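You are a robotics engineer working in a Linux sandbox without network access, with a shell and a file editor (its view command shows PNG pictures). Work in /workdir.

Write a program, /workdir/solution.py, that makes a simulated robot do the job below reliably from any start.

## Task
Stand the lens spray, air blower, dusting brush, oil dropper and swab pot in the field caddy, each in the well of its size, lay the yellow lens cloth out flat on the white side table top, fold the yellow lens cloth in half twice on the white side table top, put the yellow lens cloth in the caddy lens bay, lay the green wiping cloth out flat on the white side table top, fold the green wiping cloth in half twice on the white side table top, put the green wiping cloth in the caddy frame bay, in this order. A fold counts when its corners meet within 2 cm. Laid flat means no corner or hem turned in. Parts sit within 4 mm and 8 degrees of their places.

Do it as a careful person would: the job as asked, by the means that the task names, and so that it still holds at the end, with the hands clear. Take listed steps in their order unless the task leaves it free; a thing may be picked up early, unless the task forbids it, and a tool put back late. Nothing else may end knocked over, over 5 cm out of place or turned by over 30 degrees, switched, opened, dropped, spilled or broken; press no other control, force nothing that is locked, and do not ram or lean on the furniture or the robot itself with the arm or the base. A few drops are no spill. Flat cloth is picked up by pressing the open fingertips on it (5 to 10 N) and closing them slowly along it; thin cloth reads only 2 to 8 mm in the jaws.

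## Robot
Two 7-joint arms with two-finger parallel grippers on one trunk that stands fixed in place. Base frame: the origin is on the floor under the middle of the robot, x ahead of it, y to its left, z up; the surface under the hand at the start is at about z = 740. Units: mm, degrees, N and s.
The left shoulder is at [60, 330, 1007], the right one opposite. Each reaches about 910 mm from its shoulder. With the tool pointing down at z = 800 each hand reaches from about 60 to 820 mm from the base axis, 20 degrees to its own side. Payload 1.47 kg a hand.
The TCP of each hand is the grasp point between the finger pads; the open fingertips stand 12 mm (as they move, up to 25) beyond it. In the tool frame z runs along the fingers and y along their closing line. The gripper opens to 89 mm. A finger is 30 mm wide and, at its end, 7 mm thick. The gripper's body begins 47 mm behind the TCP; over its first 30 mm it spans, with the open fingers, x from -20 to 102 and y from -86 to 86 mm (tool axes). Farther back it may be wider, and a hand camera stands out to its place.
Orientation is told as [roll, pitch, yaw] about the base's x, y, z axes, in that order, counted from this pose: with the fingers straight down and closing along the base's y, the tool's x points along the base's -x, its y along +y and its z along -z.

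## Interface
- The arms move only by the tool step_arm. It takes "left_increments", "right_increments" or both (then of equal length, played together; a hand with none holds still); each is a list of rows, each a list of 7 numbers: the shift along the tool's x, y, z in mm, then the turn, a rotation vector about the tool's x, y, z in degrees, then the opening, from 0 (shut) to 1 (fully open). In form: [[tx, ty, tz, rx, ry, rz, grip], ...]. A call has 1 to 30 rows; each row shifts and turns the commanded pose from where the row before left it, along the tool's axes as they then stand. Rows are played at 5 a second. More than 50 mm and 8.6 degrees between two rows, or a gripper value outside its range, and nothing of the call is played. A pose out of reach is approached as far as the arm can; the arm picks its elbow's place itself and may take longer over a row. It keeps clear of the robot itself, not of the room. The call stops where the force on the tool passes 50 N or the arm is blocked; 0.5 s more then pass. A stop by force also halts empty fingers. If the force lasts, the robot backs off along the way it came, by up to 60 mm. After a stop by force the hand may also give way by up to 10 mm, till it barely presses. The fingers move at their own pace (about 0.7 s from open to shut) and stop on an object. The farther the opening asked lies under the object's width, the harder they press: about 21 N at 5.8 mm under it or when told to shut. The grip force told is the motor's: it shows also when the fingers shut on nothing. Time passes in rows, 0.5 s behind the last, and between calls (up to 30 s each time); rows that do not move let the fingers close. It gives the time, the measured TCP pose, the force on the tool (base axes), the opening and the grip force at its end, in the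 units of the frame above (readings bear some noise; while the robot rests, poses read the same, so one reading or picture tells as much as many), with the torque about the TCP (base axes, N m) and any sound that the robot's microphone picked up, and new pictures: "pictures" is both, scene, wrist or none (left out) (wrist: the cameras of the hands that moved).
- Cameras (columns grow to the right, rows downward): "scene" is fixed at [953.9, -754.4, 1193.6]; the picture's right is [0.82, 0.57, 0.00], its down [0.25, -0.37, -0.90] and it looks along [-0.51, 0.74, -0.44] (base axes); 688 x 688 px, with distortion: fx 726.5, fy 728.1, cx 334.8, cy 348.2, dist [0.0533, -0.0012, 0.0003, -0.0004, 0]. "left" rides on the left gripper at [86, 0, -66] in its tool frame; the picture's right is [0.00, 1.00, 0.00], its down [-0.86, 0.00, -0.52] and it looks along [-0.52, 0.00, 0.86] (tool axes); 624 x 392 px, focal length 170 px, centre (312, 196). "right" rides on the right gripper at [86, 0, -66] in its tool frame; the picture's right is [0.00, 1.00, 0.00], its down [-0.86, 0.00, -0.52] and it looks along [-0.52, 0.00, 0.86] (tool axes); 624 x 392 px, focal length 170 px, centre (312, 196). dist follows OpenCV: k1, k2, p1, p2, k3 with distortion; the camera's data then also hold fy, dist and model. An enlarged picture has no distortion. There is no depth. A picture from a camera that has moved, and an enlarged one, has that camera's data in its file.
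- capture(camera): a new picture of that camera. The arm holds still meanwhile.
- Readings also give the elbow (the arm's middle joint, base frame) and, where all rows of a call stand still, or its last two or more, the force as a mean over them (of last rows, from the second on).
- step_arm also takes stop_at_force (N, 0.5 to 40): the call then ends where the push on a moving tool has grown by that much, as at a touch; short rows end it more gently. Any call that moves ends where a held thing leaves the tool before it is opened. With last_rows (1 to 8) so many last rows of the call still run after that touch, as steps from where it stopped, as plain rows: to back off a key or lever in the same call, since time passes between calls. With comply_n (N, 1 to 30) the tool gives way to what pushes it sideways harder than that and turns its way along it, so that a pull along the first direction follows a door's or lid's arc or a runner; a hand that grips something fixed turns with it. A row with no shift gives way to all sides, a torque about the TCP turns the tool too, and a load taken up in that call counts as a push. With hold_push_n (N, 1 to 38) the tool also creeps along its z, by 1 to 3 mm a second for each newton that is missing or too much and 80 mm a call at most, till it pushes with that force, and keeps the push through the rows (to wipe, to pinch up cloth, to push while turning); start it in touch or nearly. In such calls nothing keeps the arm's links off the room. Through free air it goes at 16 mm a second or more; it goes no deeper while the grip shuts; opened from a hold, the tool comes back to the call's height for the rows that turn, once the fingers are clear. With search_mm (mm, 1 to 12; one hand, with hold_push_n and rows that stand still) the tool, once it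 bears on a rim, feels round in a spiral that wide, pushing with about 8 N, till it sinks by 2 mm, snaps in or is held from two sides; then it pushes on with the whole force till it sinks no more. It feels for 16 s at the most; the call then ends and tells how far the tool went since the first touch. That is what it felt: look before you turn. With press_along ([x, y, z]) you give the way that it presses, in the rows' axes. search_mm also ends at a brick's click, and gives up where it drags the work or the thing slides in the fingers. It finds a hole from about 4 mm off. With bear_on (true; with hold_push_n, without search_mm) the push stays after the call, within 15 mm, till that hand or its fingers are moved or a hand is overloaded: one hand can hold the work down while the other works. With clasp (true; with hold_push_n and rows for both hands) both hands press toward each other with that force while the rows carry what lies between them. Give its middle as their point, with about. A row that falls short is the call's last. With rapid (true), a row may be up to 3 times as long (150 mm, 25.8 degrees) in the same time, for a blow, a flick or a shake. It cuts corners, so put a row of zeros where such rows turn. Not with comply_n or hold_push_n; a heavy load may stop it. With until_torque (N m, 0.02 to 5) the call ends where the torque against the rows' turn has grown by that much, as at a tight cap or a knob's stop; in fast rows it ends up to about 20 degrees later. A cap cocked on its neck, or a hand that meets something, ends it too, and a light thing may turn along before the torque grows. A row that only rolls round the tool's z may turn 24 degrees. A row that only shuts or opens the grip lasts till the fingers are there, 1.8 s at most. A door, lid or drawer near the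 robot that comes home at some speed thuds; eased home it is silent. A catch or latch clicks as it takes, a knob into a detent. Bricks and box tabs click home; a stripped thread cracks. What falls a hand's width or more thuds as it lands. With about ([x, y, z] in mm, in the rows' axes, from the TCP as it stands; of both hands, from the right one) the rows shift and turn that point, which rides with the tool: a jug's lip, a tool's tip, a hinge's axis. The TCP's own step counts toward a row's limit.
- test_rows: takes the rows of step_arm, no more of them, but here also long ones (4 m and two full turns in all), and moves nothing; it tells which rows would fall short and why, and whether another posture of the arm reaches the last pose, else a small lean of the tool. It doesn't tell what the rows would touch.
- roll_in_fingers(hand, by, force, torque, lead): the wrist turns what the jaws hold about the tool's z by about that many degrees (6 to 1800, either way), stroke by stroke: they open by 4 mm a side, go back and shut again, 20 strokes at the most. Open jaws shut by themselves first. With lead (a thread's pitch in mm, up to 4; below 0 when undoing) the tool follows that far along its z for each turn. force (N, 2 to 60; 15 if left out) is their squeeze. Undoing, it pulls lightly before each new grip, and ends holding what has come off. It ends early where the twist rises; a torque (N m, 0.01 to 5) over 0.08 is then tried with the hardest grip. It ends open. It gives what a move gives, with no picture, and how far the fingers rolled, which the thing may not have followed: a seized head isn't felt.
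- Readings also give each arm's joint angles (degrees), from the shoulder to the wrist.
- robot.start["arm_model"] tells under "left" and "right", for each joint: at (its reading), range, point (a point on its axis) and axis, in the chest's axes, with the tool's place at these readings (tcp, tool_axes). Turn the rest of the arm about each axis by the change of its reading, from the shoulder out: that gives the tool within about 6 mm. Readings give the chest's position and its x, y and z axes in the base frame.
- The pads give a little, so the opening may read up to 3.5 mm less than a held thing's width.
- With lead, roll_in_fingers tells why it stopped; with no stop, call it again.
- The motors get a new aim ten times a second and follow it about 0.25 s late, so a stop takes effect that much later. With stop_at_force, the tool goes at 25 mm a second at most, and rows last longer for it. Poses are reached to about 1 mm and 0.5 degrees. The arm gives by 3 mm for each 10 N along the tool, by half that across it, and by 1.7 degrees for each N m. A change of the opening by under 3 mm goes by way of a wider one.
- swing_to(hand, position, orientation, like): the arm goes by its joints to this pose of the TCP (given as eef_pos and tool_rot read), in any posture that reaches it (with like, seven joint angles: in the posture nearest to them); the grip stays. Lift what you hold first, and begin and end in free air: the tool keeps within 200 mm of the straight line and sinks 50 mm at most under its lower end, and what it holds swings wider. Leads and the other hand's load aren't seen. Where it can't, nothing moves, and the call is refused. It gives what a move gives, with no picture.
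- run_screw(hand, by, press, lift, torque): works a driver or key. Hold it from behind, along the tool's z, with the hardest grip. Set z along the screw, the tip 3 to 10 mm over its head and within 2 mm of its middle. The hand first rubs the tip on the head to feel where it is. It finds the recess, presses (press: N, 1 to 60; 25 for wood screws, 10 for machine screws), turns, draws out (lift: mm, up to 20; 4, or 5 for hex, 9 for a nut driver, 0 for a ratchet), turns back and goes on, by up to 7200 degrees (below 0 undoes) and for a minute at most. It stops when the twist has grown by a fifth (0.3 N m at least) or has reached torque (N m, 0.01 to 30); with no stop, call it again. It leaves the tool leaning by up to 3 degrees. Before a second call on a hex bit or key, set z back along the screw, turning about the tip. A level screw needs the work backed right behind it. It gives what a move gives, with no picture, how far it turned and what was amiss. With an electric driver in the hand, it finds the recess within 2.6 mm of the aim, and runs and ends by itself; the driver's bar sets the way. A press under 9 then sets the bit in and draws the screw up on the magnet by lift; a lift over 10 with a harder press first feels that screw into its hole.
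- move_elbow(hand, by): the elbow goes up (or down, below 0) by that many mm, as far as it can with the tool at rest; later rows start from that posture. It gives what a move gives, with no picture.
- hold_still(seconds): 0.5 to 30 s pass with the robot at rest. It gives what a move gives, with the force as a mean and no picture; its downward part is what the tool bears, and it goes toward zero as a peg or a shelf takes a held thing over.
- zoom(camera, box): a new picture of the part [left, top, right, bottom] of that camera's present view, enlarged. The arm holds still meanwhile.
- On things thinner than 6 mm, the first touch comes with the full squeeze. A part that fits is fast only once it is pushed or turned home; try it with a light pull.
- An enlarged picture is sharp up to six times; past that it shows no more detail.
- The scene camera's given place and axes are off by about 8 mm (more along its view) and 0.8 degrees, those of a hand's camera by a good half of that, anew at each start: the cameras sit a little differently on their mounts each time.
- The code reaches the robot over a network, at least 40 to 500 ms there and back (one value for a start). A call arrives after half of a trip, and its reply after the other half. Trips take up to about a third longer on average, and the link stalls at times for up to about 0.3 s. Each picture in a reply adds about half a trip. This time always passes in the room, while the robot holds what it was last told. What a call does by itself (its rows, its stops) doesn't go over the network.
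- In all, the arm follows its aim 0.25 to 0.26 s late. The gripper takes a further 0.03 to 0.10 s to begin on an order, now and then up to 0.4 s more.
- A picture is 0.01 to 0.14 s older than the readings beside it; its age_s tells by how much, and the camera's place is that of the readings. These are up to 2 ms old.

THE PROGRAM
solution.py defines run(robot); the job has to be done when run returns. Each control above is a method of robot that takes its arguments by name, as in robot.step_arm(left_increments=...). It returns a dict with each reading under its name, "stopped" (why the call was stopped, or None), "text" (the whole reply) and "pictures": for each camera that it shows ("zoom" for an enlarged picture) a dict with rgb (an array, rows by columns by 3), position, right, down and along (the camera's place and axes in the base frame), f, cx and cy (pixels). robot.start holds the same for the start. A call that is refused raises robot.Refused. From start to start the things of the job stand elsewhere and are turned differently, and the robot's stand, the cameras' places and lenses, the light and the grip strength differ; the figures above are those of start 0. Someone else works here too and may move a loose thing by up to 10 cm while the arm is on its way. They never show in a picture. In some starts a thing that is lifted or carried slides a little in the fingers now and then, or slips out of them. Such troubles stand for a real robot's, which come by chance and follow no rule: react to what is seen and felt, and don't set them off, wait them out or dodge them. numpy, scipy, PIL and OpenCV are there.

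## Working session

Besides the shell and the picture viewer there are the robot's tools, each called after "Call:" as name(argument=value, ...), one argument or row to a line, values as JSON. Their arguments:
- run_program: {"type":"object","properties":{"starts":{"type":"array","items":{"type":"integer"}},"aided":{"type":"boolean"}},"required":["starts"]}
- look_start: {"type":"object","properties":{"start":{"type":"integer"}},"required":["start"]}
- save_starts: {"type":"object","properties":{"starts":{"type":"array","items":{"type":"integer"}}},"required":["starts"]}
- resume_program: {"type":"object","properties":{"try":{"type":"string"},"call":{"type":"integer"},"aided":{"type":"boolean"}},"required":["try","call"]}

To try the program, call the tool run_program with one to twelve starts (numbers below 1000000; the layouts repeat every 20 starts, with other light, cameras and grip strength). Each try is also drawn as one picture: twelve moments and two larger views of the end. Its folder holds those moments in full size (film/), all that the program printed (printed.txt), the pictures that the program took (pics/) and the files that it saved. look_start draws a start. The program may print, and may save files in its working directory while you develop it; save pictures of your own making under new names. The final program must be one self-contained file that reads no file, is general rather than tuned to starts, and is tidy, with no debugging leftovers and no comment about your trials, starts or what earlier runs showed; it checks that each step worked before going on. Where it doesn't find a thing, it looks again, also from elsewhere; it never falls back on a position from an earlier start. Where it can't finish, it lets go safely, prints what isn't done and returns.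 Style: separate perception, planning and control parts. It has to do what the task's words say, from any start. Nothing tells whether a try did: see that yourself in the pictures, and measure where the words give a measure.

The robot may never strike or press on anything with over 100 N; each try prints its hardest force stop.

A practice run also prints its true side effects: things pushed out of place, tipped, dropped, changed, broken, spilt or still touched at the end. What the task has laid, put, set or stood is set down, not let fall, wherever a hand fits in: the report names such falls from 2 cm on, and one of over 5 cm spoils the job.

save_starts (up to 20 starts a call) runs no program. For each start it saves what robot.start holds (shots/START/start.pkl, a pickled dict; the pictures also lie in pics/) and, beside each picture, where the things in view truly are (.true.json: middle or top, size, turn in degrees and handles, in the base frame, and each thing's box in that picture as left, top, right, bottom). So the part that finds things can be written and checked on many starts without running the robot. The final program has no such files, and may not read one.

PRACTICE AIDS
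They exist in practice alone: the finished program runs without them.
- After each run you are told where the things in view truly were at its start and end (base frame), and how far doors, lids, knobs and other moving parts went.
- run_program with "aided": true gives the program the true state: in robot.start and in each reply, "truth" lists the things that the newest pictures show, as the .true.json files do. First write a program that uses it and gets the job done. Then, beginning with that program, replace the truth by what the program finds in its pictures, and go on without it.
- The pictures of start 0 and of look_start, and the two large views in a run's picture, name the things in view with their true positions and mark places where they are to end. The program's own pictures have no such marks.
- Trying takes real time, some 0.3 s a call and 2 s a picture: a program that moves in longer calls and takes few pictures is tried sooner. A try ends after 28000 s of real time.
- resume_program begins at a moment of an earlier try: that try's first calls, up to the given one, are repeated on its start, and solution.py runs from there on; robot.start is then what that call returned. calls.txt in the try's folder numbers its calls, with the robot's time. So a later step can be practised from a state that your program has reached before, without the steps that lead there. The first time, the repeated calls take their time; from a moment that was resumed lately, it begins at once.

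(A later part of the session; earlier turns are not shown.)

Call:
run_program(
  starts=[120,121,122,124,125,126,128,130,132,134,135,138],
  aided=true,
)

```text
start 120: the program ran to its end; ended at 629 s after 205 calls; force stops 0; side effects: caddy bottle is still touched; picture: runs/047_start120/film.png
truly, at the start (base frame, mm): dusting brush middle [456.0, 71.0, 785.0], turned 96.0 degrees; lens spray middle [407.0, -5.0, 790.0], turned -105.0 degrees; oil dropper middle [397.0, 150.0, 772.0], turned -116.0 degrees; air blower middle [592.0, 2.0, 799.0], turned -49.0 degrees; swab pot middle [536.0, 107.0, 780.0], turned -37.0 degrees; yellow lens cloth middle [467.0, 313.0, 755.0], its own corners [[390.0, 347.0, 741.0], [441.0, 320.0, 741.0], [547.0, 216.0, 741.0], [405.0, 314.0, 760.0]], 27% lying open; white side table top top [610.0, 99.0, 740.0], turned -90.0 degrees; caddy lens bay top [444.0, -177.0, 744.0], turned -90.0 degrees; green wiping cloth middle [614.0, 323.0, 757.0], its own corners [[648.0, 371.0, 741.0], [671.0, 303.0, 742.0], [655.0, 306.0, 780.0], [521.0, 348.0, 741.0]], 26% lying open; caddy frame bay top [609.0, -177.0, 744.0], turned -90.0 degrees; field caddy middle [588.0, -177.0, 757.0], turned -90.0 degrees; stub aerial middle [545.0, -349.0, 795.0], turned -90.0 degrees; green key cap middle [383.0, -365.0, 775.0], turned -90.0 degrees; stub aerial middle [545.0, -393.0, 795.0], turned -90.0 degrees; round cell middle [433.0, -415.0, 781.0], turned -90.0 degrees; round cell middle [485.0, -415.0, 781.0], turned -90.0 degrees
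truly, at the end (base frame, mm): dusting brush middle [456.0, 71.0, 785.0], turned 96.0 degrees; lens spray middle [725.0, -206.0, 837.0], turned -140.0 degrees; oil dropper middle [397.0, 150.0, 772.0], turned -116.0 degrees; air blower middle [592.0, 2.0, 799.0], turned -49.0 degrees; swab pot middle [536.0, 107.0, 780.0], turned -37.0 degrees; yellow lens cloth middle [467.0, 313.0, 755.0], its own corners [[390.0, 347.0, 741.0], [441.0, 320.0, 741.0], [547.0, 216.0, 741.0], [405.0, 314.0, 760.0]], 27% lying open; white side table top top [610.0, 99.0, 740.0], turned -90.0 degrees; caddy lens bay top [453.0, -206.0, 744.0], turned -90.0 degrees; green wiping cloth middle [614.0, 323.0, 757.0], its own corners [[648.0, 371.0, 741.0], [671.0, 303.0, 742.0], [655.0, 306.0, 780.0], [521.0, 348.0, 741.0]], 26% lying open; caddy frame bay top [618.0, -206.0, 744.0], turned -90.0 degrees; field caddy middle [597.0, -206.0, 757.0], turned -90.0 degrees; bench scale middle [695.0, -385.0, 769.0], turned -90.0 degrees; stub aerial middle [545.0, -349.0, 795.0], turned -90.0 degrees; bench scale tare button middle [616.0, -434.0, 779.0], slid to -0.0 (shut 0.0, open 2.0); stub aerial middle [545.0, -393.0, 795.0], turned -90.0 degrees; stub aerial middle [545.0, -437.0, 795.0], turned -90.0 degrees
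truly, parts that move: bench scale tare button slides from 0 (shut) to 2 (open) mm: -0 at the start, -0 to -0 on the way, -0 at the end
                                           ~~~~~~~~~~~^^^^^^^^^^^^^^^^^
  File "/workdir/src/g_tools.py", line 266, in insert
    if not self.feel_into_well(end._replace(pose=holding_pose(tool, foot, *end.pose[1:]))):
                                                 ~~~~~~~~~~~~^^^^^^^^^^^^^^^^^^^^^^^^^^^
TypeError: holding_pose() takes 4 positional arguments but 5 were given
[205 t629 r657] END

start 121: the program ran to its end; ended at 226 s after 76 calls; force stops 0; side effects: caddy bottle is still touched; picture: runs/047_start121/film.png
truly, at the start (base frame, mm): dusting brush middle [451.0, 97.0, 785.0], turned 59.0 degrees; lens spray middle [601.0, 62.0, 790.0], turned 105.0 degrees; oil dropper middle [577.0, 140.0, 772.0], turned -123.0 degrees; air blower middle [456.0, 20.0, 799.0], turned -97.0 degrees; swab pot middle [531.0, 72.0, 780.0], turned 120.0 degrees; yellow lens cloth middle [517.0, 313.0, 755.0], its own corners [[440.0, 346.0, 741.0], [491.0, 320.0, 741.0], [597.0, 216.0, 741.0], [455.0, 313.0, 760.0]], 27% lying open; white side table top top [660.0, 98.0, 740.0], turned -90.0 degrees; caddy lens bay top [494.0, -177.0, 744.0], turned -90.0 degrees; green wiping cloth middle [665.0, 322.0, 757.0], its own corners [[698.0, 371.0, 741.0], [721.0, 303.0, 742.0], [705.0, 305.0, 780.0], [571.0, 347.0, 741.0]], 26% lying open; caddy frame bay top [659.0, -177.0, 744.0], turned -90.0 degrees; field caddy middle [638.0, -177.0, 757.0], turned -90.0 degrees; green key cap middle [433.0, -365.0, 775.0], turned -90.0 degrees; stub aerial middle [595.0, -349.0, 795.0], turned -90.0 degrees; stub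 aerial middle [595.0, -393.0, 795.0], turned -90.0 degrees; round cell middle [483.0, -415.0, 781.0], turned -90.0 degrees; red key cap middle [433.0, -415.0, 775.0], turned -90.0 degrees
truly, at the end (base frame, mm): dusting brush middle [451.0, 97.0, 785.0], turned 59.0 degrees; lens spray middle [766.0, -177.0, 835.0], turned 177.0 degrees; oil dropper middle [577.0, 140.0, 772.0], turned -123.0 degrees; air blower middle [456.0, 20.0, 799.0], turned -97.0 degrees; swab pot middle [531.0, 72.0, 780.0], turned 120.0 degrees; yellow lens cloth middle [517.0, 313.0, 755.0], its own corners [[440.0, 346.0, 741.0], [491.0, 320.0, 741.0], [597.0, 216.0, 741.0], [455.0, 313.0, 760.0]], 27% lying open; white side table top top [660.0, 98.0, 740.0], turned -90.0 degrees; caddy lens bay top [494.0, -177.0, 744.0], turned -90.0 degrees; green wiping cloth middle [665.0, 322.0, 757.0], its own corners [[698.0, 371.0, 741.0], [721.0, 303.0, 742.0], [705.0, 305.0, 780.0], [571.0, 347.0, 741.0]], 26% lying open; caddy frame bay top [659.0, -177.0, 744.0], turned -90.0 degrees; field caddy middle [638.0, -177.0, 757.0], turned -90.0 degrees; bench scale middle [745.0, -385.0, 769.0], turned -90.0 degrees; stub aerial middle [595.0, -349.0, 795.0], turned -90.0 degrees; stub aerial middle [595.0, -393.0, 795.0], turned -90.0 degrees; bench scale tare button middle [666.0, -434.0, 779.0], slid to -0.0 (shut 0.0, open 2.0); stub aerial middle [595.0, -437.0, 795.0], turned -90.0 degrees
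truly, parts that move: bench scale tare button slides from 0 (shut) to 2 (open) mm: -0 at the start, -0 to -0 on the way, -0 at the end; servo tester switch turns from -22 (shut) to 22 (open) degrees: -22 at the start, -22 to -22 on the way, -22 at the end
                                            ~~~~~~~~~~~^^^^^^^^^^^^^^^^^
  File "/workdir/src/g_tools.py", line 266, in insert
    if not self.feel_into_well(end._replace(pose=holding_pose(tool, foot, *end.pose[1:]))):
                                                 ~~~~~~~~~~~~^^^^^^^^^^^^^^^^^^^^^^^^^^^
TypeError: holding_pose() takes 4 positional arguments but 5 were given
[76 t225 r239] END

start 122: the program ran to its end; ended at 55 s after 19 calls; force stops 0; side effects: caddy bottle is still touched; picture: runs/047_start122/film.png
truly, at the start (base frame, mm): dusting brush middle [517.0, 192.0, 785.0], turned 102.0 degrees; lens spray middle [575.0, -49.0, 790.0], turned 116.0 degrees; oil dropper middle [390.0, 39.0, 772.0], turned -101.0 degrees; air blower middle [649.0, 73.0, 799.0], turned -11.0 degrees; swab pot middle [495.0, 6.0, 780.0], turned 53.0 degrees; yellow lens cloth middle [517.0, 313.0, 755.0], its own corners [[440.0, 346.0, 741.0], [491.0, 320.0, 741.0], [597.0, 216.0, 741.0], [455.0, 313.0, 760.0]], 27% lying open; white side table top top [660.0, 98.0, 740.0], turned -90.0 degrees; caddy lens bay top [494.0, -177.0, 744.0], turned -90.0 degrees; green wiping cloth middle [665.0, 322.0, 757.0], its own corners [[698.0, 371.0, 741.0], [721.0, 303.0, 742.0], [705.0, 305.0, 780.0], [571.0, 347.0, 741.0]], 26% lying open; caddy frame bay top [659.0, -177.0, 744.0], turned -90.0 degrees; field caddy middle [638.0, -177.0, 757.0], turned -90.0 degrees; green key cap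 middle [433.0, -365.0, 775.0], turned -90.0 degrees; stub aerial middle [595.0, -349.0, 795.0], turned -90.0 degrees; round cell middle [483.0, -415.0, 781.0], turned -90.0 degrees; stub aerial middle [595.0, -393.0, 795.0], turned -90.0 degrees; red key cap middle [433.0, -415.0, 775.0], turned -90.0 degrees
truly, at the end (base frame, mm): dusting brush middle [517.0, 192.0, 785.0], turned 102.0 degrees; lens spray middle [766.0, -177.0, 838.0], turned 55.0 degrees; oil dropper middle [390.0, 39.0, 772.0], turned -101.0 degrees; air blower middle [649.0, 73.0, 799.0], turned -11.0 degrees; swab pot middle [495.0, 6.0, 780.0], turned 53.0 degrees; yellow lens cloth middle [517.0, 313.0, 755.0], its own corners [[440.0, 346.0, 741.0], [491.0, 320.0, 741.0], [597.0, 216.0, 741.0], [455.0, 313.0, 760.0]], 27% lying open; white side table top top [660.0, 98.0, 740.0], turned -90.0 degrees; caddy lens bay top [494.0, -177.0, 744.0], turned -90.0 degrees; green wiping cloth middle [665.0, 322.0, 757.0], its own corners [[698.0, 371.0, 741.0], [721.0, 303.0, 742.0], [705.0, 305.0, 780.0], [571.0, 347.0, 741.0]], 26% lying open; caddy frame bay top [659.0, -177.0, 744.0], turned -90.0 degrees; field caddy middle [638.0, -177.0, 757.0], turned -90.0 degrees; bench scale middle [745.0, -385.0, 769.0], turned -90.0 degrees; stub aerial middle [595.0, -349.0, 795.0], turned -90.0 degrees; stub aerial middle [595.0, -393.0, 795.0], turned -90.0 degrees; bench scale tare button middle [666.0, -434.0, 779.0], slid to -0.0 (shut 0.0, open 2.0); stub aerial middle [595.0, -437.0, 795.0], turned -90.0 degrees
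truly, parts that move: bench scale tare button slides from 0 (shut) to 2 (open) mm: -0 at the start, -0 to -0 on the way, -0 at the end
                                              ~~~~~~~~~~~^^^^^^^^^^^^^^^^^
  File "/workdir/src/g_tools.py", line 266, in insert
    if not self.feel_into_well(end._replace(pose=holding_pose(tool, foot, *end.pose[1:]))):
                                                 ~~~~~~~~~~~~^^^^^^^^^^^^^^^^^^^^^^^^^^^
TypeError: holding_pose() takes 4 positional arguments but 5 were given
[19 t55 r96] END

start 124: the program ran to its end; ended at 58 s after 23 calls; force stops 0; side effects: caddy bottle is still touched; picture: runs/047_start124/film.png
truly, at the start (base frame, mm): dusting brush middle [413.0, 228.0, 785.0], turned 14.0 degrees; lens spray middle [291.0, 83.0, 790.0], turned -129.0 degrees; oil dropper middle [365.0, 228.0, 772.0], turned 165.0 degrees; air blower middle [426.0, 86.0, 799.0], turned -48.0 degrees; swab pot middle [584.0, 158.0, 780.0], turned 41.0 degrees; yellow lens cloth middle [418.0, 413.0, 755.0], its own corners [[340.0, 447.0, 741.0], [391.0, 420.0, 741.0], [497.0, 316.0, 741.0], [355.0, 413.0, 760.0]], 27% lying open; white side table top top [560.0, 198.0, 740.0], turned -90.0 degrees; caddy lens bay top [394.0, -77.0, 744.0], turned -90.0 degrees; green wiping cloth middle [565.0, 422.0, 757.0], its own corners [[598.0, 471.0, 741.0], [621.0, 403.0, 742.0], [605.0, 405.0, 780.0], [471.0, 447.0, 741.0]], 26% lying open; caddy frame bay top [559.0, -77.0, 744.0], turned -90.0 degrees; field caddy middle [538.0, -77.0, 757.0], turned -90.0 degrees; stub aerial middle [495.0, -249.0, 795.0], turned -90.0 degrees; stub aerial middle [495.0, -293.0, 795.0], turned -90.0 degrees; green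 key cap middle [333.0, -265.0, 775.0], turned -90.0 degrees; round cell middle [435.0, -315.0, 781.0], turned -90.0 degrees; round cell middle [383.0, -315.0, 781.0], turned -90.0 degrees
truly, at the end (base frame, mm): dusting brush middle [413.0, 228.0, 785.0], turned 14.0 degrees; lens spray middle [667.0, -77.0, 837.0], turned -176.0 degrees; oil dropper middle [365.0, 228.0, 772.0], turned 165.0 degrees; air blower middle [426.0, 86.0, 799.0], turned -48.0 degrees; swab pot middle [584.0, 158.0, 780.0], turned 41.0 degrees; yellow lens cloth middle [418.0, 413.0, 755.0], its own corners [[340.0, 447.0, 741.0], [391.0, 420.0, 741.0], [497.0, 316.0, 741.0], [355.0, 413.0, 760.0]], 27% lying open; white side table top top [560.0, 198.0, 740.0], turned -90.0 degrees; caddy lens bay top [394.0, -77.0, 744.0], turned -90.0 degrees; green wiping cloth middle [565.0, 422.0, 757.0], its own corners [[598.0, 471.0, 741.0], [621.0, 403.0, 742.0], [605.0, 405.0, 780.0], [471.0, 447.0, 741.0]], 26% lying open; caddy frame bay top [559.0, -77.0, 744.0], turned -90.0 degrees; field caddy middle [538.0, -77.0, 757.0], turned -90.0 degrees; bench scale middle [645.0, -285.0, 769.0], turned -90.0 degrees; stub aerial middle [495.0, -249.0, 795.0], turned -90.0 degrees; stub aerial middle [495.0, -293.0, 795.0], turned -90.0 degrees; bench scale tare button middle [566.0, -334.0, 779.0], slid to -0.0 (shut 0.0, open 2.0); stub aerial middle [495.0, -337.0, 795.0], turned -90.0 degrees
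truly, parts that move: bench scale tare button slides from 0 (shut) to 2 (open) mm: -0 at the start, -0 to -0 on the way, -0 at the end
                                              ~~~~~~~~~~~^^^^^^^^^^^^^^^^^
  File "/workdir/src/g_tools.py", line 266, in insert
    if not self.feel_into_well(end._replace(pose=holding_pose(tool, foot, *end.pose[1:]))):
                                                 ~~~~~~~~~~~~^^^^^^^^^^^^^^^^^^^^^^^^^^^
TypeError: holding_pose() takes 4 positional arguments but 5 were given
[23 t58 r91] END

start 125: the program ran to its end; ended at 61 s after 24 calls; force stops 0; side effects: caddy bottle is still touched; picture: runs/047_start125/film.png
truly, at the start (base frame, mm): dusting brush middle [407.0, 149.0, 785.0], turned 146.0 degrees; lens spray middle [452.0, 12.0, 790.0], turned 65.0 degrees; oil dropper middle [306.0, -47.0, 772.0], turned -72.0 degrees; air blower middle [540.0, 40.0, 799.0], turned -49.0 degrees; swab pot middle [361.0, 44.0, 780.0], turned 62.0 degrees; yellow lens cloth middle [417.0, 313.0, 755.0], its own corners [[340.0, 347.0, 741.0], [391.0, 320.0, 741.0], [497.0, 216.0, 741.0], [355.0, 313.0, 760.0]], 27% lying open; white side table top top [560.0, 98.0, 740.0], turned -90.0 degrees; caddy lens bay top [394.0, -177.0, 744.0], turned -90.0 degrees; green wiping cloth middle [565.0, 322.0, 757.0], its own corners [[598.0, 371.0, 741.0], [621.0, 303.0, 742.0], [605.0, 305.0, 780.0], [471.0, 347.0, 741.0]], 26% lying open; caddy frame bay top [559.0, -177.0, 744.0], turned -90.0 degrees; field caddy middle [538.0, -177.0, 757.0], turned -90.0 degrees; stub aerial middle [495.0, -349.0, 795.0], turned -90.0 degrees; stub aerial middle [495.0, -393.0, 795.0], turned -90.0 degrees; green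 key cap middle [333.0, -365.0, 775.0], turned -90.0 degrees; bench scale middle [645.0, -385.0, 769.0], turned -90.0 degrees
truly, at the end (base frame, mm): dusting brush middle [407.0, 149.0, 785.0], turned 146.0 degrees; lens spray middle [665.0, -176.0, 838.0], turned 74.0 degrees; oil dropper middle [306.0, -47.0, 772.0], turned -72.0 degrees; air blower middle [540.0, 40.0, 799.0], turned -49.0 degrees; swab pot middle [361.0, 44.0, 780.0], turned 62.0 degrees; yellow lens cloth middle [417.0, 313.0, 755.0], its own corners [[340.0, 347.0, 741.0], [391.0, 320.0, 741.0], [497.0, 216.0, 741.0], [355.0, 313.0, 760.0]], 27% lying open; white side table top top [560.0, 98.0, 740.0], turned -90.0 degrees; caddy lens bay top [394.0, -177.0, 744.0], turned -90.0 degrees; green wiping cloth middle [565.0, 322.0, 757.0], its own corners [[598.0, 371.0, 741.0], [621.0, 303.0, 742.0], [605.0, 305.0, 780.0], [471.0, 347.0, 741.0]], 26% lying open; caddy frame bay top [559.0, -177.0, 744.0], turned -90.0 degrees; field caddy middle [538.0, -177.0, 757.0], turned -90.0 degrees; bench scale middle [645.0, -385.0, 769.0], turned -90.0 degrees; stub aerial middle [495.0, -349.0, 795.0], turned -90.0 degrees; stub aerial middle [495.0, -393.0, 795.0], turned -90.0 degrees; bench scale tare button middle [566.0, -434.0, 779.0], slid to -0.0 (shut 0.0, open 2.0); stub aerial middle [495.0, -437.0, 795.0], turned -90.0 degrees
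truly, parts that move: bench scale tare button slides from 0 (shut) to 2 (open) mm: -0 at the start, -0 to -0 on the way, -0 at the end
                                              ~~~~~~~~~~~^^^^^^^^^^^^^^^^^
  File "/workdir/src/g_tools.py", line 266, in insert
    if not self.feel_into_well(end._replace(pose=holding_pose(tool, foot, *end.pose[1:]))):
                                                 ~~~~~~~~~~~~^^^^^^^^^^^^^^^^^^^^^^^^^^^
TypeError: holding_pose() takes 4 positional arguments but 5 were given
[24 t61 r92] END

start 126: the program ran to its end; ended at 67 s after 22 calls; force stops 0; side effects: caddy bottle is still touched; picture: runs/047_start126/film.png
truly, at the start (base frame, mm): dusting brush middle [458.0, 131.0, 785.0], turned 6.0 degrees; lens spray middle [373.0, 95.0, 790.0], turned -11.0 degrees; oil dropper middle [407.0, 168.0, 772.0], turned 25.0 degrees; air blower middle [540.0, 118.0, 799.0], turned -167.0 degrees; swab pot middle [463.0, 38.0, 780.0], turned 129.0 degrees; yellow lens cloth middle [418.0, 363.0, 755.0], its own corners [[340.0, 397.0, 741.0], [391.0, 370.0, 741.0], [497.0, 266.0, 741.0], [355.0, 363.0, 760.0]], 27% lying open; white side table top top [560.0, 148.0, 740.0], turned -90.0 degrees; caddy lens bay top [394.0, -127.0, 744.0], turned -90.0 degrees; green wiping cloth middle [565.0, 372.0, 757.0], its own corners [[598.0, 421.0, 741.0], [621.0, 353.0, 742.0], [605.0, 355.0, 780.0], [471.0, 397.0, 741.0]], 26% lying open; caddy frame bay top [559.0, -127.0, 744.0], turned -90.0 degrees; field caddy middle [538.0, -127.0, 757.0], turned -90.0 degrees; stub aerial middle [495.0, -299.0, 795.0], turned -90.0 degrees; stub aerial middle [495.0, -343.0, 795.0], turned -90.0 degrees; bench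 scale middle [645.0, -335.0, 769.0], turned -90.0 degrees
truly, at the end (base frame, mm): dusting brush middle [458.0, 131.0, 785.0], turned 6.0 degrees; lens spray middle [666.0, -126.0, 836.0], turned -51.0 degrees; oil dropper middle [407.0, 168.0, 772.0], turned 25.0 degrees; air blower middle [540.0, 118.0, 799.0], turned -167.0 degrees; swab pot middle [463.0, 38.0, 780.0], turned 129.0 degrees; yellow lens cloth middle [418.0, 363.0, 755.0], its own corners [[340.0, 397.0, 741.0], [391.0, 370.0, 741.0], [497.0, 266.0, 741.0], [355.0, 363.0, 760.0]], 27% lying open; white side table top top [560.0, 148.0, 740.0], turned -90.0 degrees; caddy lens bay top [394.0, -127.0, 744.0], turned -90.0 degrees; green wiping cloth middle [565.0, 372.0, 757.0], its own corners [[598.0, 421.0, 741.0], [621.0, 353.0, 742.0], [605.0, 355.0, 780.0], [471.0, 397.0, 741.0]], 26% lying open; caddy frame bay top [559.0, -127.0, 744.0], turned -90.0 degrees; field caddy middle [538.0, -127.0, 757.0], turned -90.0 degrees; bench scale middle [645.0, -335.0, 769.0], turned -90.0 degrees; stub aerial middle [495.0, -299.0, 795.0], turned -90.0 degrees; stub aerial middle [495.0, -343.0, 795.0], turned -90.0 degrees; bench scale tare button middle [566.0, -384.0, 779.0], slid to -0.0 (shut 0.0, open 2.0); stub aerial middle [495.0, -387.0, 795.0], turned -90.0 degrees
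truly, parts that move: bench scale tare button slides from 0 (shut) to 2 (open) mm: -0 at the start, -0 to -0 on the way, -0 at the end
                                             ~~~~~~~~~~~^^^^^^^^^^^^^^^^^
  File "/workdir/src/g_tools.py", line 266, in insert
    if not self.feel_into_well(end._replace(pose=holding_pose(tool, foot, *end.pose[1:]))):
                                                 ~~~~~~~~~~~~^^^^^^^^^^^^^^^^^^^^^^^^^^^
TypeError: holding_pose() takes 4 positional arguments but 5 were given
[22 t66 r105] END

start 128: the program ran to its end; ended at 57 s after 23 calls; force stops 0; side effects: caddy bottle is still touched; picture: runs/047_start128/film.png
truly, at the start (base frame, mm): dusting brush middle [279.0, -22.0, 785.0], turned -9.0 degrees; lens spray middle [399.0, 25.0, 790.0], turned -123.0 degrees; oil dropper middle [564.0, 3.0, 772.0], turned 16.0 degrees; air blower middle [466.0, -20.0, 799.0], turned 77.0 degrees; swab pot middle [322.0, 143.0, 780.0], turned 116.0 degrees; yellow lens cloth middle [367.0, 313.0, 755.0], its own corners [[290.0, 347.0, 741.0], [341.0, 320.0, 741.0], [447.0, 216.0, 741.0], [305.0, 313.0, 760.0]], 27% lying open; white side table top top [510.0, 98.0, 740.0], turned -90.0 degrees; caddy lens bay top [344.0, -177.0, 744.0], turned -90.0 degrees; green wiping cloth middle [515.0, 322.0, 757.0], its own corners [[548.0, 371.0, 741.0], [571.0, 303.0, 742.0], [555.0, 305.0, 780.0], [421.0, 347.0, 741.0]], 26% lying open; caddy frame bay top [509.0, -177.0, 744.0], turned -90.0 degrees; field caddy middle [488.0, -177.0, 757.0], turned -90.0 degrees; stub aerial middle [445.0, -349.0, 795.0], turned -90.0 degrees; stub aerial middle [445.0, -393.0, 795.0], turned -90.0 degrees; green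 key cap middle [283.0, -365.0, 775.0], turned -90.0 degrees; bench scale middle [595.0, -385.0, 769.0], turned -90.0 degrees; round cell middle [385.0, -415.0, 781.0], turned -90.0 degrees
truly, at the end (base frame, mm): dusting brush middle [279.0, -22.0, 785.0], turned -9.0 degrees; lens spray middle [617.0, -176.0, 838.0], turned -158.0 degrees; oil dropper middle [564.0, 3.0, 772.0], turned 16.0 degrees; air blower middle [466.0, -20.0, 799.0], turned 77.0 degrees; swab pot middle [322.0, 143.0, 780.0], turned 116.0 degrees; yellow lens cloth middle [367.0, 313.0, 755.0], its own corners [[290.0, 347.0, 741.0], [341.0, 320.0, 741.0], [447.0, 216.0, 741.0], [305.0, 313.0, 760.0]], 27% lying open; white side table top top [510.0, 98.0, 740.0], turned -90.0 degrees; caddy lens bay top [344.0, -177.0, 744.0], turned -90.0 degrees; green wiping cloth middle [515.0, 322.0, 757.0], its own corners [[548.0, 371.0, 741.0], [571.0, 303.0, 742.0], [555.0, 305.0, 780.0], [421.0, 347.0, 741.0]], 26% lying open; caddy frame bay top [509.0, -177.0, 744.0], turned -90.0 degrees; field caddy middle [488.0, -177.0, 757.0], turned -90.0 degrees; bench scale middle [595.0, -385.0, 769.0], turned -90.0 degrees; stub aerial middle [445.0, -349.0, 795.0], turned -90.0 degrees; stub aerial middle [445.0, -393.0, 795.0], turned -90.0 degrees; bench scale tare button middle [516.0, -434.0, 779.0], slid to -0.0 (shut 0.0, open 2.0); stub aerial middle [445.0, -437.0, 795.0], turned -90.0 degrees
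truly, parts that move: bench scale tare button slides from 0 (shut) to 2 (open) mm: -0 at the start, -0 to -0 on the way, -0 at the end
                                              ~~~~~~~~~~~^^^^^^^^^^^^^^^^^
  File "/workdir/src/g_tools.py", line 266, in insert
    if not self.feel_into_well(end._replace(pose=holding_pose(tool, foot, *end.pose[1:]))):
                                                 ~~~~~~~~~~~~^^^^^^^^^^^^^^^^^^^^^^^^^^^
TypeError: holding_pose() takes 4 positional arguments but 5 were given
[23 t56 r88] END

start 130: the program ran to its end; ended at 56 s after 22 calls; force stops 0; side effects: caddy bottle is still touched; picture: runs/047_start130/film.png
truly, at the start (base frame, mm): dusting brush middle [457.0, 147.0, 785.0], turned 90.0 degrees; lens spray middle [321.0, 61.0, 790.0], turned 78.0 degrees; oil dropper middle [476.0, 104.0, 772.0], turned 117.0 degrees; air blower middle [485.0, 40.0, 799.0], turned 68.0 degrees; swab pot middle [536.0, 178.0, 780.0], turned -178.0 degrees; yellow lens cloth middle [367.0, 363.0, 755.0], its own corners [[290.0, 397.0, 741.0], [341.0, 370.0, 741.0], [447.0, 266.0, 741.0], [305.0, 364.0, 760.0]], 27% lying open; white side table top top [510.0, 148.0, 740.0], turned -90.0 degrees; caddy lens bay top [344.0, -127.0, 744.0], turned -90.0 degrees; green wiping cloth middle [514.0, 373.0, 757.0], its own corners [[548.0, 421.0, 741.0], [571.0, 353.0, 742.0], [555.0, 356.0, 780.0], [421.0, 398.0, 741.0]], 26% lying open; caddy frame bay top [509.0, -127.0, 744.0], turned -90.0 degrees; field caddy middle [488.0, -127.0, 757.0], turned -90.0 degrees; stub aerial middle [445.0, -299.0, 795.0], turned -90.0 degrees; stub aerial middle [445.0, -343.0, 795.0], turned -90.0 degrees
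truly, at the end (base frame, mm): dusting brush middle [457.0, 147.0, 785.0], turned 90.0 degrees; lens spray middle [615.0, -128.0, 836.0], turned 37.0 degrees; oil dropper middle [476.0, 104.0, 772.0], turned 117.0 degrees; air blower middle [485.0, 40.0, 799.0], turned 68.0 degrees; swab pot middle [536.0, 178.0, 780.0], turned -178.0 degrees; yellow lens cloth middle [367.0, 363.0, 755.0], its own corners [[290.0, 397.0, 741.0], [341.0, 370.0, 741.0], [447.0, 266.0, 741.0], [305.0, 364.0, 760.0]], 27% lying open; white side table top top [510.0, 148.0, 740.0], turned -90.0 degrees; caddy lens bay top [344.0, -127.0, 744.0], turned -90.0 degrees; green wiping cloth middle [514.0, 373.0, 757.0], its own corners [[548.0, 421.0, 741.0], [571.0, 353.0, 742.0], [555.0, 356.0, 780.0], [421.0, 398.0, 741.0]], 26% lying open; caddy frame bay top [509.0, -127.0, 744.0], turned -90.0 degrees; field caddy middle [488.0, -127.0, 757.0], turned -90.0 degrees; bench scale middle [595.0, -335.0, 769.0], turned -90.0 degrees; stub aerial middle [445.0, -299.0, 795.0], turned -90.0 degrees; stub aerial middle [445.0, -343.0, 795.0], turned -90.0 degrees; bench scale tare button middle [516.0, -384.0, 779.0], slid to -0.0 (shut 0.0, open 2.0); stub aerial middle [445.0, -387.0, 795.0], turned -90.0 degrees
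truly, parts that move: bench scale tare button slides from 0 (shut) to 2 (open) mm: -0 at the start, -0 to -0 on the way, -0 at the end
                                              ~~~~~~~~~~~^^^^^^^^^^^^^^^^^
  File "/workdir/src/g_tools.py", line 266, in insert
    if not self.feel_into_well(end._replace(pose=holding_pose(tool, foot, *end.pose[1:]))):
                                                 ~~~~~~~~~~~~^^^^^^^^^^^^^^^^^^^^^^^^^^^
TypeError: holding_pose() takes 4 positional arguments but 5 were given
[22 t56 r86] END

start 132: the program ran to its end; ended at 54 s after 22 calls; force stops 0; side effects: caddy bottle is still touched; picture: runs/047_start132/film.png
truly, at the start (base frame, mm): dusting brush middle [408.0, 126.0, 785.0], turned 91.0 degrees; lens spray middle [570.0, 47.0, 790.0], turned 129.0 degrees; oil dropper middle [364.0, 80.0, 772.0], turned 70.0 degrees; air blower middle [384.0, -5.0, 799.0], turned -133.0 degrees; swab pot middle [551.0, 190.0, 780.0], turned 13.0 degrees; yellow lens cloth middle [417.0, 313.0, 755.0], its own corners [[340.0, 347.0, 741.0], [391.0, 320.0, 741.0], [497.0, 216.0, 741.0], [355.0, 313.0, 760.0]], 27% lying open; white side table top top [560.0, 98.0, 740.0], turned -90.0 degrees; caddy lens bay top [394.0, -177.0, 744.0], turned -90.0 degrees; green wiping cloth middle [565.0, 322.0, 757.0], its own corners [[598.0, 371.0, 741.0], [621.0, 303.0, 742.0], [605.0, 305.0, 780.0], [471.0, 347.0, 741.0]], 26% lying open; caddy frame bay top [559.0, -177.0, 744.0], turned -90.0 degrees; field caddy middle [538.0, -177.0, 757.0], turned -90.0 degrees; stub aerial middle [495.0, -349.0, 795.0], turned -90.0 degrees; green key cap middle [333.0, -365.0, 775.0], turned -90.0 degrees; stub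 aerial middle [495.0, -393.0, 795.0], turned -90.0 degrees
truly, at the end (base frame, mm): dusting brush middle [408.0, 126.0, 785.0], turned 91.0 degrees; lens spray middle [665.0, -177.0, 837.0], turned 107.0 degrees; oil dropper middle [364.0, 80.0, 772.0], turned 70.0 degrees; air blower middle [384.0, -5.0, 799.0], turned -133.0 degrees; swab pot middle [551.0, 190.0, 780.0], turned 13.0 degrees; yellow lens cloth middle [417.0, 313.0, 755.0], its own corners [[340.0, 347.0, 741.0], [391.0, 320.0, 741.0], [497.0, 216.0, 741.0], [355.0, 313.0, 760.0]], 27% lying open; white side table top top [560.0, 98.0, 740.0], turned -90.0 degrees; caddy lens bay top [394.0, -177.0, 744.0], turned -90.0 degrees; green wiping cloth middle [565.0, 322.0, 757.0], its own corners [[598.0, 371.0, 741.0], [621.0, 303.0, 742.0], [605.0, 305.0, 780.0], [471.0, 347.0, 741.0]], 26% lying open; caddy frame bay top [559.0, -177.0, 744.0], turned -90.0 degrees; field caddy middle [538.0, -177.0, 757.0], turned -90.0 degrees; bench scale middle [645.0, -385.0, 769.0], turned -90.0 degrees; stub aerial middle [495.0, -349.0, 795.0], turned -90.0 degrees; stub aerial middle [495.0, -393.0, 795.0], turned -90.0 degrees; bench scale tare button middle [566.0, -434.0, 779.0], slid to -0.0 (shut 0.0, open 2.0); stub aerial middle [495.0, -437.0, 795.0], turned -90.0 degrees
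truly, parts that move: bench scale tare button slides from 0 (shut) to 2 (open) mm: -0 at the start, -0 to -0 on the way, -0 at the end
                                              ~~~~~~~~~~~^^^^^^^^^^^^^^^^^
  File "/workdir/src/g_tools.py", line 266, in insert
    if not self.feel_into_well(end._replace(pose=holding_pose(tool, foot, *end.pose[1:]))):
                                                 ~~~~~~~~~~~~^^^^^^^^^^^^^^^^^^^^^^^^^^^
TypeError: holding_pose() takes 4 positional arguments but 5 were given
[22 t54 r81] END

start 134: the program ran to its end; ended at 63 s after 24 calls; force stops 0; side effects: caddy bottle is still touched; picture: runs/047_start134/film.png
truly, at the start (base frame, mm): dusting brush middle [413.0, 277.0, 785.0], turned -132.0 degrees; lens spray middle [608.0, 50.0, 790.0], turned -17.0 degrees; oil dropper middle [474.0, 15.0, 772.0], turned -139.0 degrees; air blower middle [550.0, 159.0, 799.0], turned -164.0 degrees; swab pot middle [492.0, 81.0, 780.0], turned 159.0 degrees; yellow lens cloth middle [468.0, 363.0, 755.0], its own corners [[390.0, 396.0, 741.0], [441.0, 370.0, 741.0], [547.0, 266.0, 741.0], [405.0, 363.0, 760.0]], 27% lying open; white side table top top [610.0, 148.0, 740.0], turned -90.0 degrees; caddy lens bay top [444.0, -127.0, 744.0], turned -90.0 degrees; green wiping cloth middle [615.0, 372.0, 757.0], its own corners [[648.0, 421.0, 741.0], [671.0, 353.0, 742.0], [655.0, 355.0, 780.0], [521.0, 397.0, 741.0]], 26% lying open; caddy frame bay top [609.0, -127.0, 744.0], turned -90.0 degrees; field caddy middle [588.0, -127.0, 757.0], turned -90.0 degrees; stub aerial middle [545.0, -299.0, 795.0], turned -90.0 degrees; stub aerial middle [545.0, -343.0, 795.0], turned -90.0 degrees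; green key cap middle [383.0, -315.0, 775.0], turned -90.0 degrees; round cell middle [485.0, -365.0, 781.0], turned -90.0 degrees; stub aerial middle [545.0, -387.0, 795.0], turned -90.0 degrees
truly, at the end (base frame, mm): dusting brush middle [413.0, 277.0, 785.0], turned -132.0 degrees; lens spray middle [713.0, -126.0, 838.0], turned -39.0 degrees; oil dropper middle [474.0, 15.0, 772.0], turned -139.0 degrees; air blower middle [550.0, 159.0, 799.0], turned -164.0 degrees; swab pot middle [492.0, 81.0, 780.0], turned 159.0 degrees; yellow lens cloth middle [468.0, 363.0, 755.0], its own corners [[390.0, 396.0, 741.0], [441.0, 370.0, 741.0], [547.0, 266.0, 741.0], [405.0, 363.0, 760.0]], 27% lying open; white side table top top [610.0, 148.0, 740.0], turned -90.0 degrees; caddy lens bay top [444.0, -127.0, 744.0], turned -90.0 degrees; green wiping cloth middle [615.0, 372.0, 757.0], its own corners [[648.0, 421.0, 741.0], [671.0, 353.0, 742.0], [655.0, 355.0, 780.0], [521.0, 397.0, 741.0]], 26% lying open; caddy frame bay top [609.0, -127.0, 744.0], turned -90.0 degrees; field caddy middle [588.0, -127.0, 757.0], turned -90.0 degrees; bench scale middle [695.0, -335.0, 769.0], turned -90.0 degrees; stub aerial middle [545.0, -299.0, 795.0], turned -90.0 degrees; stub aerial middle [545.0, -343.0, 795.0], turned -90.0 degrees; bench scale tare button middle [616.0, -384.0, 779.0], slid to -0.0 (shut 0.0, open 2.0); stub aerial middle [545.0, -387.0, 795.0], turned -90.0 degrees
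truly, parts that move: bench scale tare button slides from 0 (shut) to 2 (open) mm: -0 at the start, -0 to -0 on the way, -0 at the end
                                              ~~~~~~~~~~~^^^^^^^^^^^^^^^^^
  File "/workdir/src/g_tools.py", line 266, in insert
    if not self.feel_into_well(end._replace(pose=holding_pose(tool, foot, *end.pose[1:]))):
                                                 ~~~~~~~~~~~~^^^^^^^^^^^^^^^^^^^^^^^^^^^
TypeError: holding_pose() takes 4 positional arguments but 5 were given
[24 t63 r98] END

start 135: the program ran to its end; ended at 60 s after 23 calls; force stops 0; side effects: caddy bottle is still touched; picture: runs/047_start135/film.png
truly, at the start (base frame, mm): dusting brush middle [611.0, 57.0, 785.0], turned -136.0 degrees; lens spray middle [406.0, 125.0, 790.0], turned 36.0 degrees; oil dropper middle [377.0, 57.0, 772.0], turned 60.0 degrees; air blower middle [231.0, 172.0, 799.0], turned 30.0 degrees; swab pot middle [484.0, 82.0, 780.0], turned 10.0 degrees; yellow lens cloth middle [368.0, 363.0, 755.0], its own corners [[290.0, 397.0, 741.0], [341.0, 370.0, 741.0], [447.0, 266.0, 741.0], [305.0, 363.0, 760.0]], 27% lying open; white side table top top [510.0, 148.0, 740.0], turned -90.0 degrees; caddy lens bay top [344.0, -127.0, 744.0], turned -90.0 degrees; green wiping cloth middle [515.0, 372.0, 757.0], its own corners [[548.0, 421.0, 741.0], [571.0, 353.0, 742.0], [555.0, 355.0, 780.0], [421.0, 397.0, 741.0]], 26% lying open; caddy frame bay top [509.0, -127.0, 744.0], turned -90.0 degrees; field caddy middle [488.0, -127.0, 757.0], turned -90.0 degrees; stub aerial middle [445.0, -299.0, 795.0], turned -90.0 degrees; stub aerial middle [445.0, -343.0, 795.0], turned -90.0 degrees
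truly, at the end (base frame, mm): dusting brush middle [611.0, 57.0, 785.0], turned -136.0 degrees; lens spray middle [615.0, -128.0, 838.0], turned 8.0 degrees; oil dropper middle [377.0, 57.0, 772.0], turned 60.0 degrees; air blower middle [231.0, 172.0, 799.0], turned 30.0 degrees; swab pot middle [484.0, 82.0, 780.0], turned 10.0 degrees; yellow lens cloth middle [368.0, 363.0, 755.0], its own corners [[290.0, 397.0, 741.0], [341.0, 370.0, 741.0], [447.0, 266.0, 741.0], [305.0, 363.0, 760.0]], 27% lying open; white side table top top [510.0, 148.0, 740.0], turned -90.0 degrees; caddy lens bay top [344.0, -127.0, 744.0], turned -90.0 degrees; green wiping cloth middle [515.0, 372.0, 757.0], its own corners [[548.0, 421.0, 741.0], [571.0, 353.0, 742.0], [555.0, 355.0, 780.0], [421.0, 397.0, 741.0]], 26% lying open; caddy frame bay top [509.0, -127.0, 744.0], turned -90.0 degrees; field caddy middle [488.0, -127.0, 757.0], turned -90.0 degrees; bench scale middle [595.0, -335.0, 769.0], turned -90.0 degrees; stub aerial middle [445.0, -299.0, 795.0], turned -90.0 degrees; stub aerial middle [445.0, -343.0, 795.0], turned -90.0 degrees; bench scale tare button middle [516.0, -384.0, 779.0], slid to -0.0 (shut 0.0, open 2.0); lint-free cloth middle [809.0, -327.0, 761.0], its own corners [[715.0, -252.0, 761.0], [713.0, -395.0, 761.0], [900.0, -399.0, 761.0], [902.0, -256.0, 761.0]], 100% lying open
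truly, parts that move: bench scale tare button slides from 0 (shut) to 2 (open) mm: -0 at the start, -0 to -0 on the way, -0 at the end
                                              ~~~~~~~~~~~^^^^^^^^^^^^^^^^^
  File "/workdir/src/g_tools.py", line 266, in insert
    if not self.feel_into_well(end._replace(pose=holding_pose(tool, foot, *end.pose[1:]))):
                                                 ~~~~~~~~~~~~^^^^^^^^^^^^^^^^^^^^^^^^^^^
TypeError: holding_pose() takes 4 positional arguments but 5 were given
[23 t60 r82] END

start 138: the program ran to its end; ended at 56 s after 24 calls; force stops 0; side effects: caddy bottle is still touched; picture: runs/047_start138/film.png
truly, at the start (base frame, mm): dusting brush middle [655.0, 70.0, 785.0], turned 117.0 degrees; lens spray middle [527.0, 29.0, 790.0], turned -35.0 degrees; oil dropper middle [368.0, 113.0, 772.0], turned -62.0 degrees; air blower middle [424.0, 153.0, 799.0], turned 156.0 degrees; swab pot middle [423.0, 33.0, 780.0], turned 97.0 degrees; yellow lens cloth middle [467.0, 313.0, 755.0], its own corners [[390.0, 346.0, 741.0], [441.0, 320.0, 741.0], [547.0, 216.0, 741.0], [405.0, 313.0, 760.0]], 27% lying open; white side table top top [610.0, 98.0, 740.0], turned -90.0 degrees; caddy lens bay top [444.0, -177.0, 744.0], turned -90.0 degrees; green wiping cloth middle [615.0, 322.0, 757.0], its own corners [[648.0, 371.0, 741.0], [671.0, 303.0, 742.0], [655.0, 305.0, 780.0], [521.0, 347.0, 741.0]], 26% lying open; caddy frame bay top [609.0, -177.0, 744.0], turned -90.0 degrees; field caddy middle [588.0, -177.0, 757.0], turned -90.0 degrees; stub aerial middle [545.0, -349.0, 795.0], turned -90.0 degrees; green key cap middle [383.0, -365.0, 775.0], turned -90.0 degrees; stub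 aerial middle [545.0, -393.0, 795.0], turned -90.0 degrees; round cell middle [433.0, -415.0, 781.0], turned -90.0 degrees; round cell middle [485.0, -415.0, 781.0], turned -90.0 degrees
truly, at the end (base frame, mm): dusting brush middle [655.0, 70.0, 785.0], turned 117.0 degrees; lens spray middle [717.0, -176.0, 836.0], turned -59.0 degrees; oil dropper middle [368.0, 113.0, 772.0], turned -62.0 degrees; air blower middle [424.0, 153.0, 799.0], turned 156.0 degrees; swab pot middle [423.0, 33.0, 780.0], turned 97.0 degrees; yellow lens cloth middle [467.0, 313.0, 755.0], its own corners [[390.0, 346.0, 741.0], [441.0, 320.0, 741.0], [547.0, 216.0, 741.0], [405.0, 313.0, 760.0]], 27% lying open; white side table top top [610.0, 98.0, 740.0], turned -90.0 degrees; caddy lens bay top [444.0, -177.0, 744.0], turned -90.0 degrees; green wiping cloth middle [615.0, 322.0, 757.0], its own corners [[648.0, 371.0, 741.0], [671.0, 303.0, 742.0], [655.0, 305.0, 780.0], [521.0, 347.0, 741.0]], 26% lying open; caddy frame bay top [609.0, -177.0, 744.0], turned -90.0 degrees; field caddy middle [588.0, -177.0, 757.0], turned -90.0 degrees; bench scale middle [695.0, -385.0, 769.0], turned -90.0 degrees; stub aerial middle [545.0, -349.0, 795.0], turned -90.0 degrees; stub aerial middle [545.0, -393.0, 795.0], turned -90.0 degrees; bench scale tare button middle [616.0, -434.0, 779.0], slid to -0.0 (shut 0.0, open 2.0); lint-free cloth middle [903.0, -380.0, 761.0], its own corners [[806.0, -309.0, 761.0], [810.0, -452.0, 761.0], [997.0, -448.0, 761.0], [993.0, -305.0, 761.0]], 100% lying open
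truly, parts that move: bench scale tare button slides from 0 (shut) to 2 (open) mm: -0 at the start, -0 to -0 on the way, -0 at the end
                                              ~~~~~~~~~~~^^^^^^^^^^^^^^^^^
  File "/workdir/src/g_tools.py", line 266, in insert
    if not self.feel_into_well(end._replace(pose=holding_pose(tool, foot, *end.pose[1:]))):
                                                 ~~~~~~~~~~~~^^^^^^^^^^^^^^^^^^^^^^^^^^^
TypeError: holding_pose() takes 4 positional arguments but 5 were given
[24 t56 r92] END
```

```bash
cd /workdir; grep -n "\[1:\]\|Pose(\*" src/*.py | grep -v tool_axes | cut -c1-170; grep -v '^ *$' runs/047_start121/printed.txt | cut -c1-200 | sed -n '9,40p'; echo; grep -v '^ *$' runs/047_start120/printed.txt | cut -c1-200 | sed -n '9,36p'
```

```text
src/a_common.py:77:    return pose_at(pose.pos, z, *pose[1:])
src/a_common.py:81:    return pose_at(pose.pos[:2] + shift, pose.pos[2], *pose[1:])
src/c_things.py:192:        spins = np.linalg.svd(stance.axis[None])[2][1:] / half
src/e_plan.py:80:        first, second = (np.linspace(line[:-1], line[1:], 12).reshape(-1, 3) for line in (first, second))
src/e_plan.py:159:    across = np.linalg.svd(stance.axis[None])[2][1:]
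src/e_plan.py:197:    route = [Pose(*(a + share * (b - a) for a, b in zip(start, end)))
src/f_arms.py:114:                                 for value in np.linspace(self.gap[hand], gap, rows + 1)[1:]]
src/g_tools.py:266:        if not self.feel_into_well(end._replace(pose=holding_pose(tool, foot, *end.pose[1:]))):
src/h_cloths.py:101:        gaps = [*np.linspace(gap, 8, int(gap / 5) + 1)[1:], 0.0, 0.0, 0.0, 0.0]
[11 t28 r57] yellow lens cloth [517.6,310.7] 88.46 [517.0,313.0]
[11 t28 r57] green wiping cloth [657.8,314.2] 70.93 [665.0,322.0]
Done: look over the table
[15 t46 r68] lens spray right ([592.9,63.8,802.0] -3.98 30.00 0.00) room 11.70 hover [-0.5,1.1,-0.5] 0.61
[19 t53 r72]   closed 31.30 [-0.3,-0.9,-0.4] [0.5,0.4,0.0]
  [20] STOP: stopped in row 14 (right hand): the held thing left the tool; the commanded pose is now the measured one
[20 t57 r75]   lost 0.00 [758.3,-177.1,851.2]
[24 t65 r82] lens spray [0.1,1.5] 0.03
[24 t65 r99]   search (([807.7,-165.2,769.9] 0.51) ([803.6,-159.5,787.1] 0.24) ([834.1,-180.9,732.4] 0.12)) [808.0,-166.0,769.0]
[31 t93 r120]   close [807.4,-165.0,769.5] [75.1,-50.8,-42.1] 0.65 [808.0,-166.0,769.0] 113
[31 t93 r120] air blower [-0.3,0.7] 0.69
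[31 t93 r120] dusting brush [-0.9,0.4] 0.28
[31 t93 r121] oil dropper [-1.0,0.8] 0.58
[31 t93 r121] swab pot [-0.9,0.3] 0.63
[31 t93 r122]   shift lens spray ((right ([776.2,-144.0,805.5] -34.06 20 0.00) 32.00 50.00) (right ([652.3,-138.0,772.6] -76.17 44.92 0.00) 32.00 48.00))
[33 t104 r128] lens spray right ([776.2,-144.0,805.5] -34.06 20 0.00) room 9.10 hover [-0.0,0.9,0.5] 0.65
[37 t111 r132]   closed 31.20 [-1.1,-1.2,-0.3] [-0.4,-0.0,-0.5]
[41 t119 r139]   set down [664.0,-187.0,759.0] 90 [52.0,58.0,-28.0,69.0,-19.0,74.0,117.0]
[45 t129 r146]   untwist [139.8,-35.9,-122.3,100.1,-15.8,36.3,-33.6]
[46 t132 r149] lens spray [-3.5,6.2] 0.20
[46 t132 r171]   search (([663.3,-186.6,759.5] 0.46) ([660.4,-181.1,774.0] 0.31) ([663.4,-186.6,759.9] 0.46) ([662.9,-186.5,759.6] 0.46)) [664.0,-187.0,759.0]
[53 t167 r194]   close [663.4,-186.1,759.1] [23.6,-97.2,-0.8] 0.61 [664.0,-187.0,759.0] 90
[53 t167 r195] air blower [-0.4,0.6] 0.55
[53 t167 r195] dusting brush [-0.8,0.3] 0.49
[53 t167 r195] oil dropper [-1.0,0.7] 0.52
[53 t167 r196] swab pot [-1.0,-0.0] 0.58
[53 t167 r196]   shift lens spray ((right ([663.9,-188.4,777.9] -76.35 -20 0.00) 32.00 50.00) (right ([670.7,25.0,791.7] 30.17 70.47 0.00) 32.00 48.00))
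[55 t178 r203] lens spray right ([663.9,-188.4,777.9] -76.35 -20 0.00) room 6.06 hover [-1.3,0.9,0.1] 0.66
[59 t186 r208]   closed 30.60 [-0.7,-0.1,-0.5] [0.1,0.2,-0.3]
[64 t199 r218]   set down [687.0,34.0,790.0] 0 [75.0,79.0,-60.0,116.0,-4.0,-62.0,64.0]
[67 t206 r224] lens spray [-1.0,0.9] 0.48
[67 t206 r225] air blower [-0.1,0.5] 0.18

[13 t32 r66] yellow lens cloth [467.6,308.3] 86.66 [467.0,313.0]
[13 t32 r66] green wiping cloth [607.6,311.9] 69.86 [614.0,323.0]
Done: look over the table
[16 t51 r76] lens spray right ([401.2,-11.0,802.0] 43.08 30.00 0.00) room 39.11 hover [-0.2,0.0,-0.5] 0.43
[20 t58 r81]   closed 32.20 [-0.3,0.1,0.7] [0.1,0.4,0.7]
[21 t62 r84]   lost 16.30 [707.0,-180.2,850.2]
[29 t87 r104] lens spray [7.5,6.1] 0.16
[29 t87 r126]   search (([770.2,44.8,755.8] 0.43) ([770.3,44.7,755.7] 0.43) ([779.9,31.5,791.2] 0.11) ([773.8,61.3,770.5] 0.11)) [771.0,46.0,755.0]
[36 t121 r150]   close [771.1,44.8,754.5] [-97.0,-24.3,0.4] 0.50 [771.0,46.0,755.0] 90
[36 t121 r150] air blower [-0.4,-0.2] 0.68
[36 t121 r151] dusting brush [0.2,-0.1] 0.57
[36 t121 r151] oil dropper [-0.1,-0.4] 0.63
[36 t121 r151] swab pot [-0.6,-0.9] 0.55
[36 t121 r152]   shift lens spray ((right ([760.7,42.2,772.7] 14.06 40 0.00) 32.00 50.00) (right ([606.7,-154.9,774.1] -73.76 40.22 0.00) 32.00 48.00))
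[39 t137 r163] lens spray right ([760.7,42.2,772.7] 14.06 40 0.00) room 31.90 hover [0.1,-0.6,-0.5] 0.49
[43 t144 r169]   closed 30.70 [-0.4,-0.5,0.5] [0.8,-0.4,-0.2]
[47 t154 r178]   set down [610.0,-165.0,770.0] 76 [47.0,39.0,-16.0,91.0,-31.0,67.0,123.0]
[51 t163 r185]   untwist [52.0,-26.8,-40.2,152.0,-33.4,22.0,18.5]
[53 t168 r189] lens spray [3.8,-7.8] 0.15
[53 t168 r205]   search (([609.8,-165.2,770.9] 0.39) ([609.4,-164.4,770.6] 0.38) ([603.0,-168.7,794.4] 0.23)) [610.0,-165.0,770.0]
[55 t191 r216]   untwist [-18.5,-20.8,38.2,151.2,34.3,18.2,-24.9]
[61 t197 r226]   close [609.6,-164.9,769.9] [-27.6,92.5,26.0] 0.60 [610.0,-165.0,770.0] 76
[61 t197 r226] air blower [-0.4,-0.5] 0.71
[61 t197 r227] dusting brush [0.0,-0.2] 0.59
[61 t197 r227] oil dropper [0.0,-0.4] 0.46
[61 t197 r227] swab pot [-0.7,-1.0] 0.43
[61 t197 r228]   shift lens spray ((right ([610.0,-166.4,776.2] 106.59 -20 0.00) 32.00 50.00) (right ([604.7,-171.3,789.6] 16.24 54.95 0.00) 32.00 48.00))
[63 t209 r234] lens spray right ([610.0,-166.4,776.2] 106.59 -20 0.00) room 23.15 hover [-0.7,-0.3,-0.1] 0.63
```

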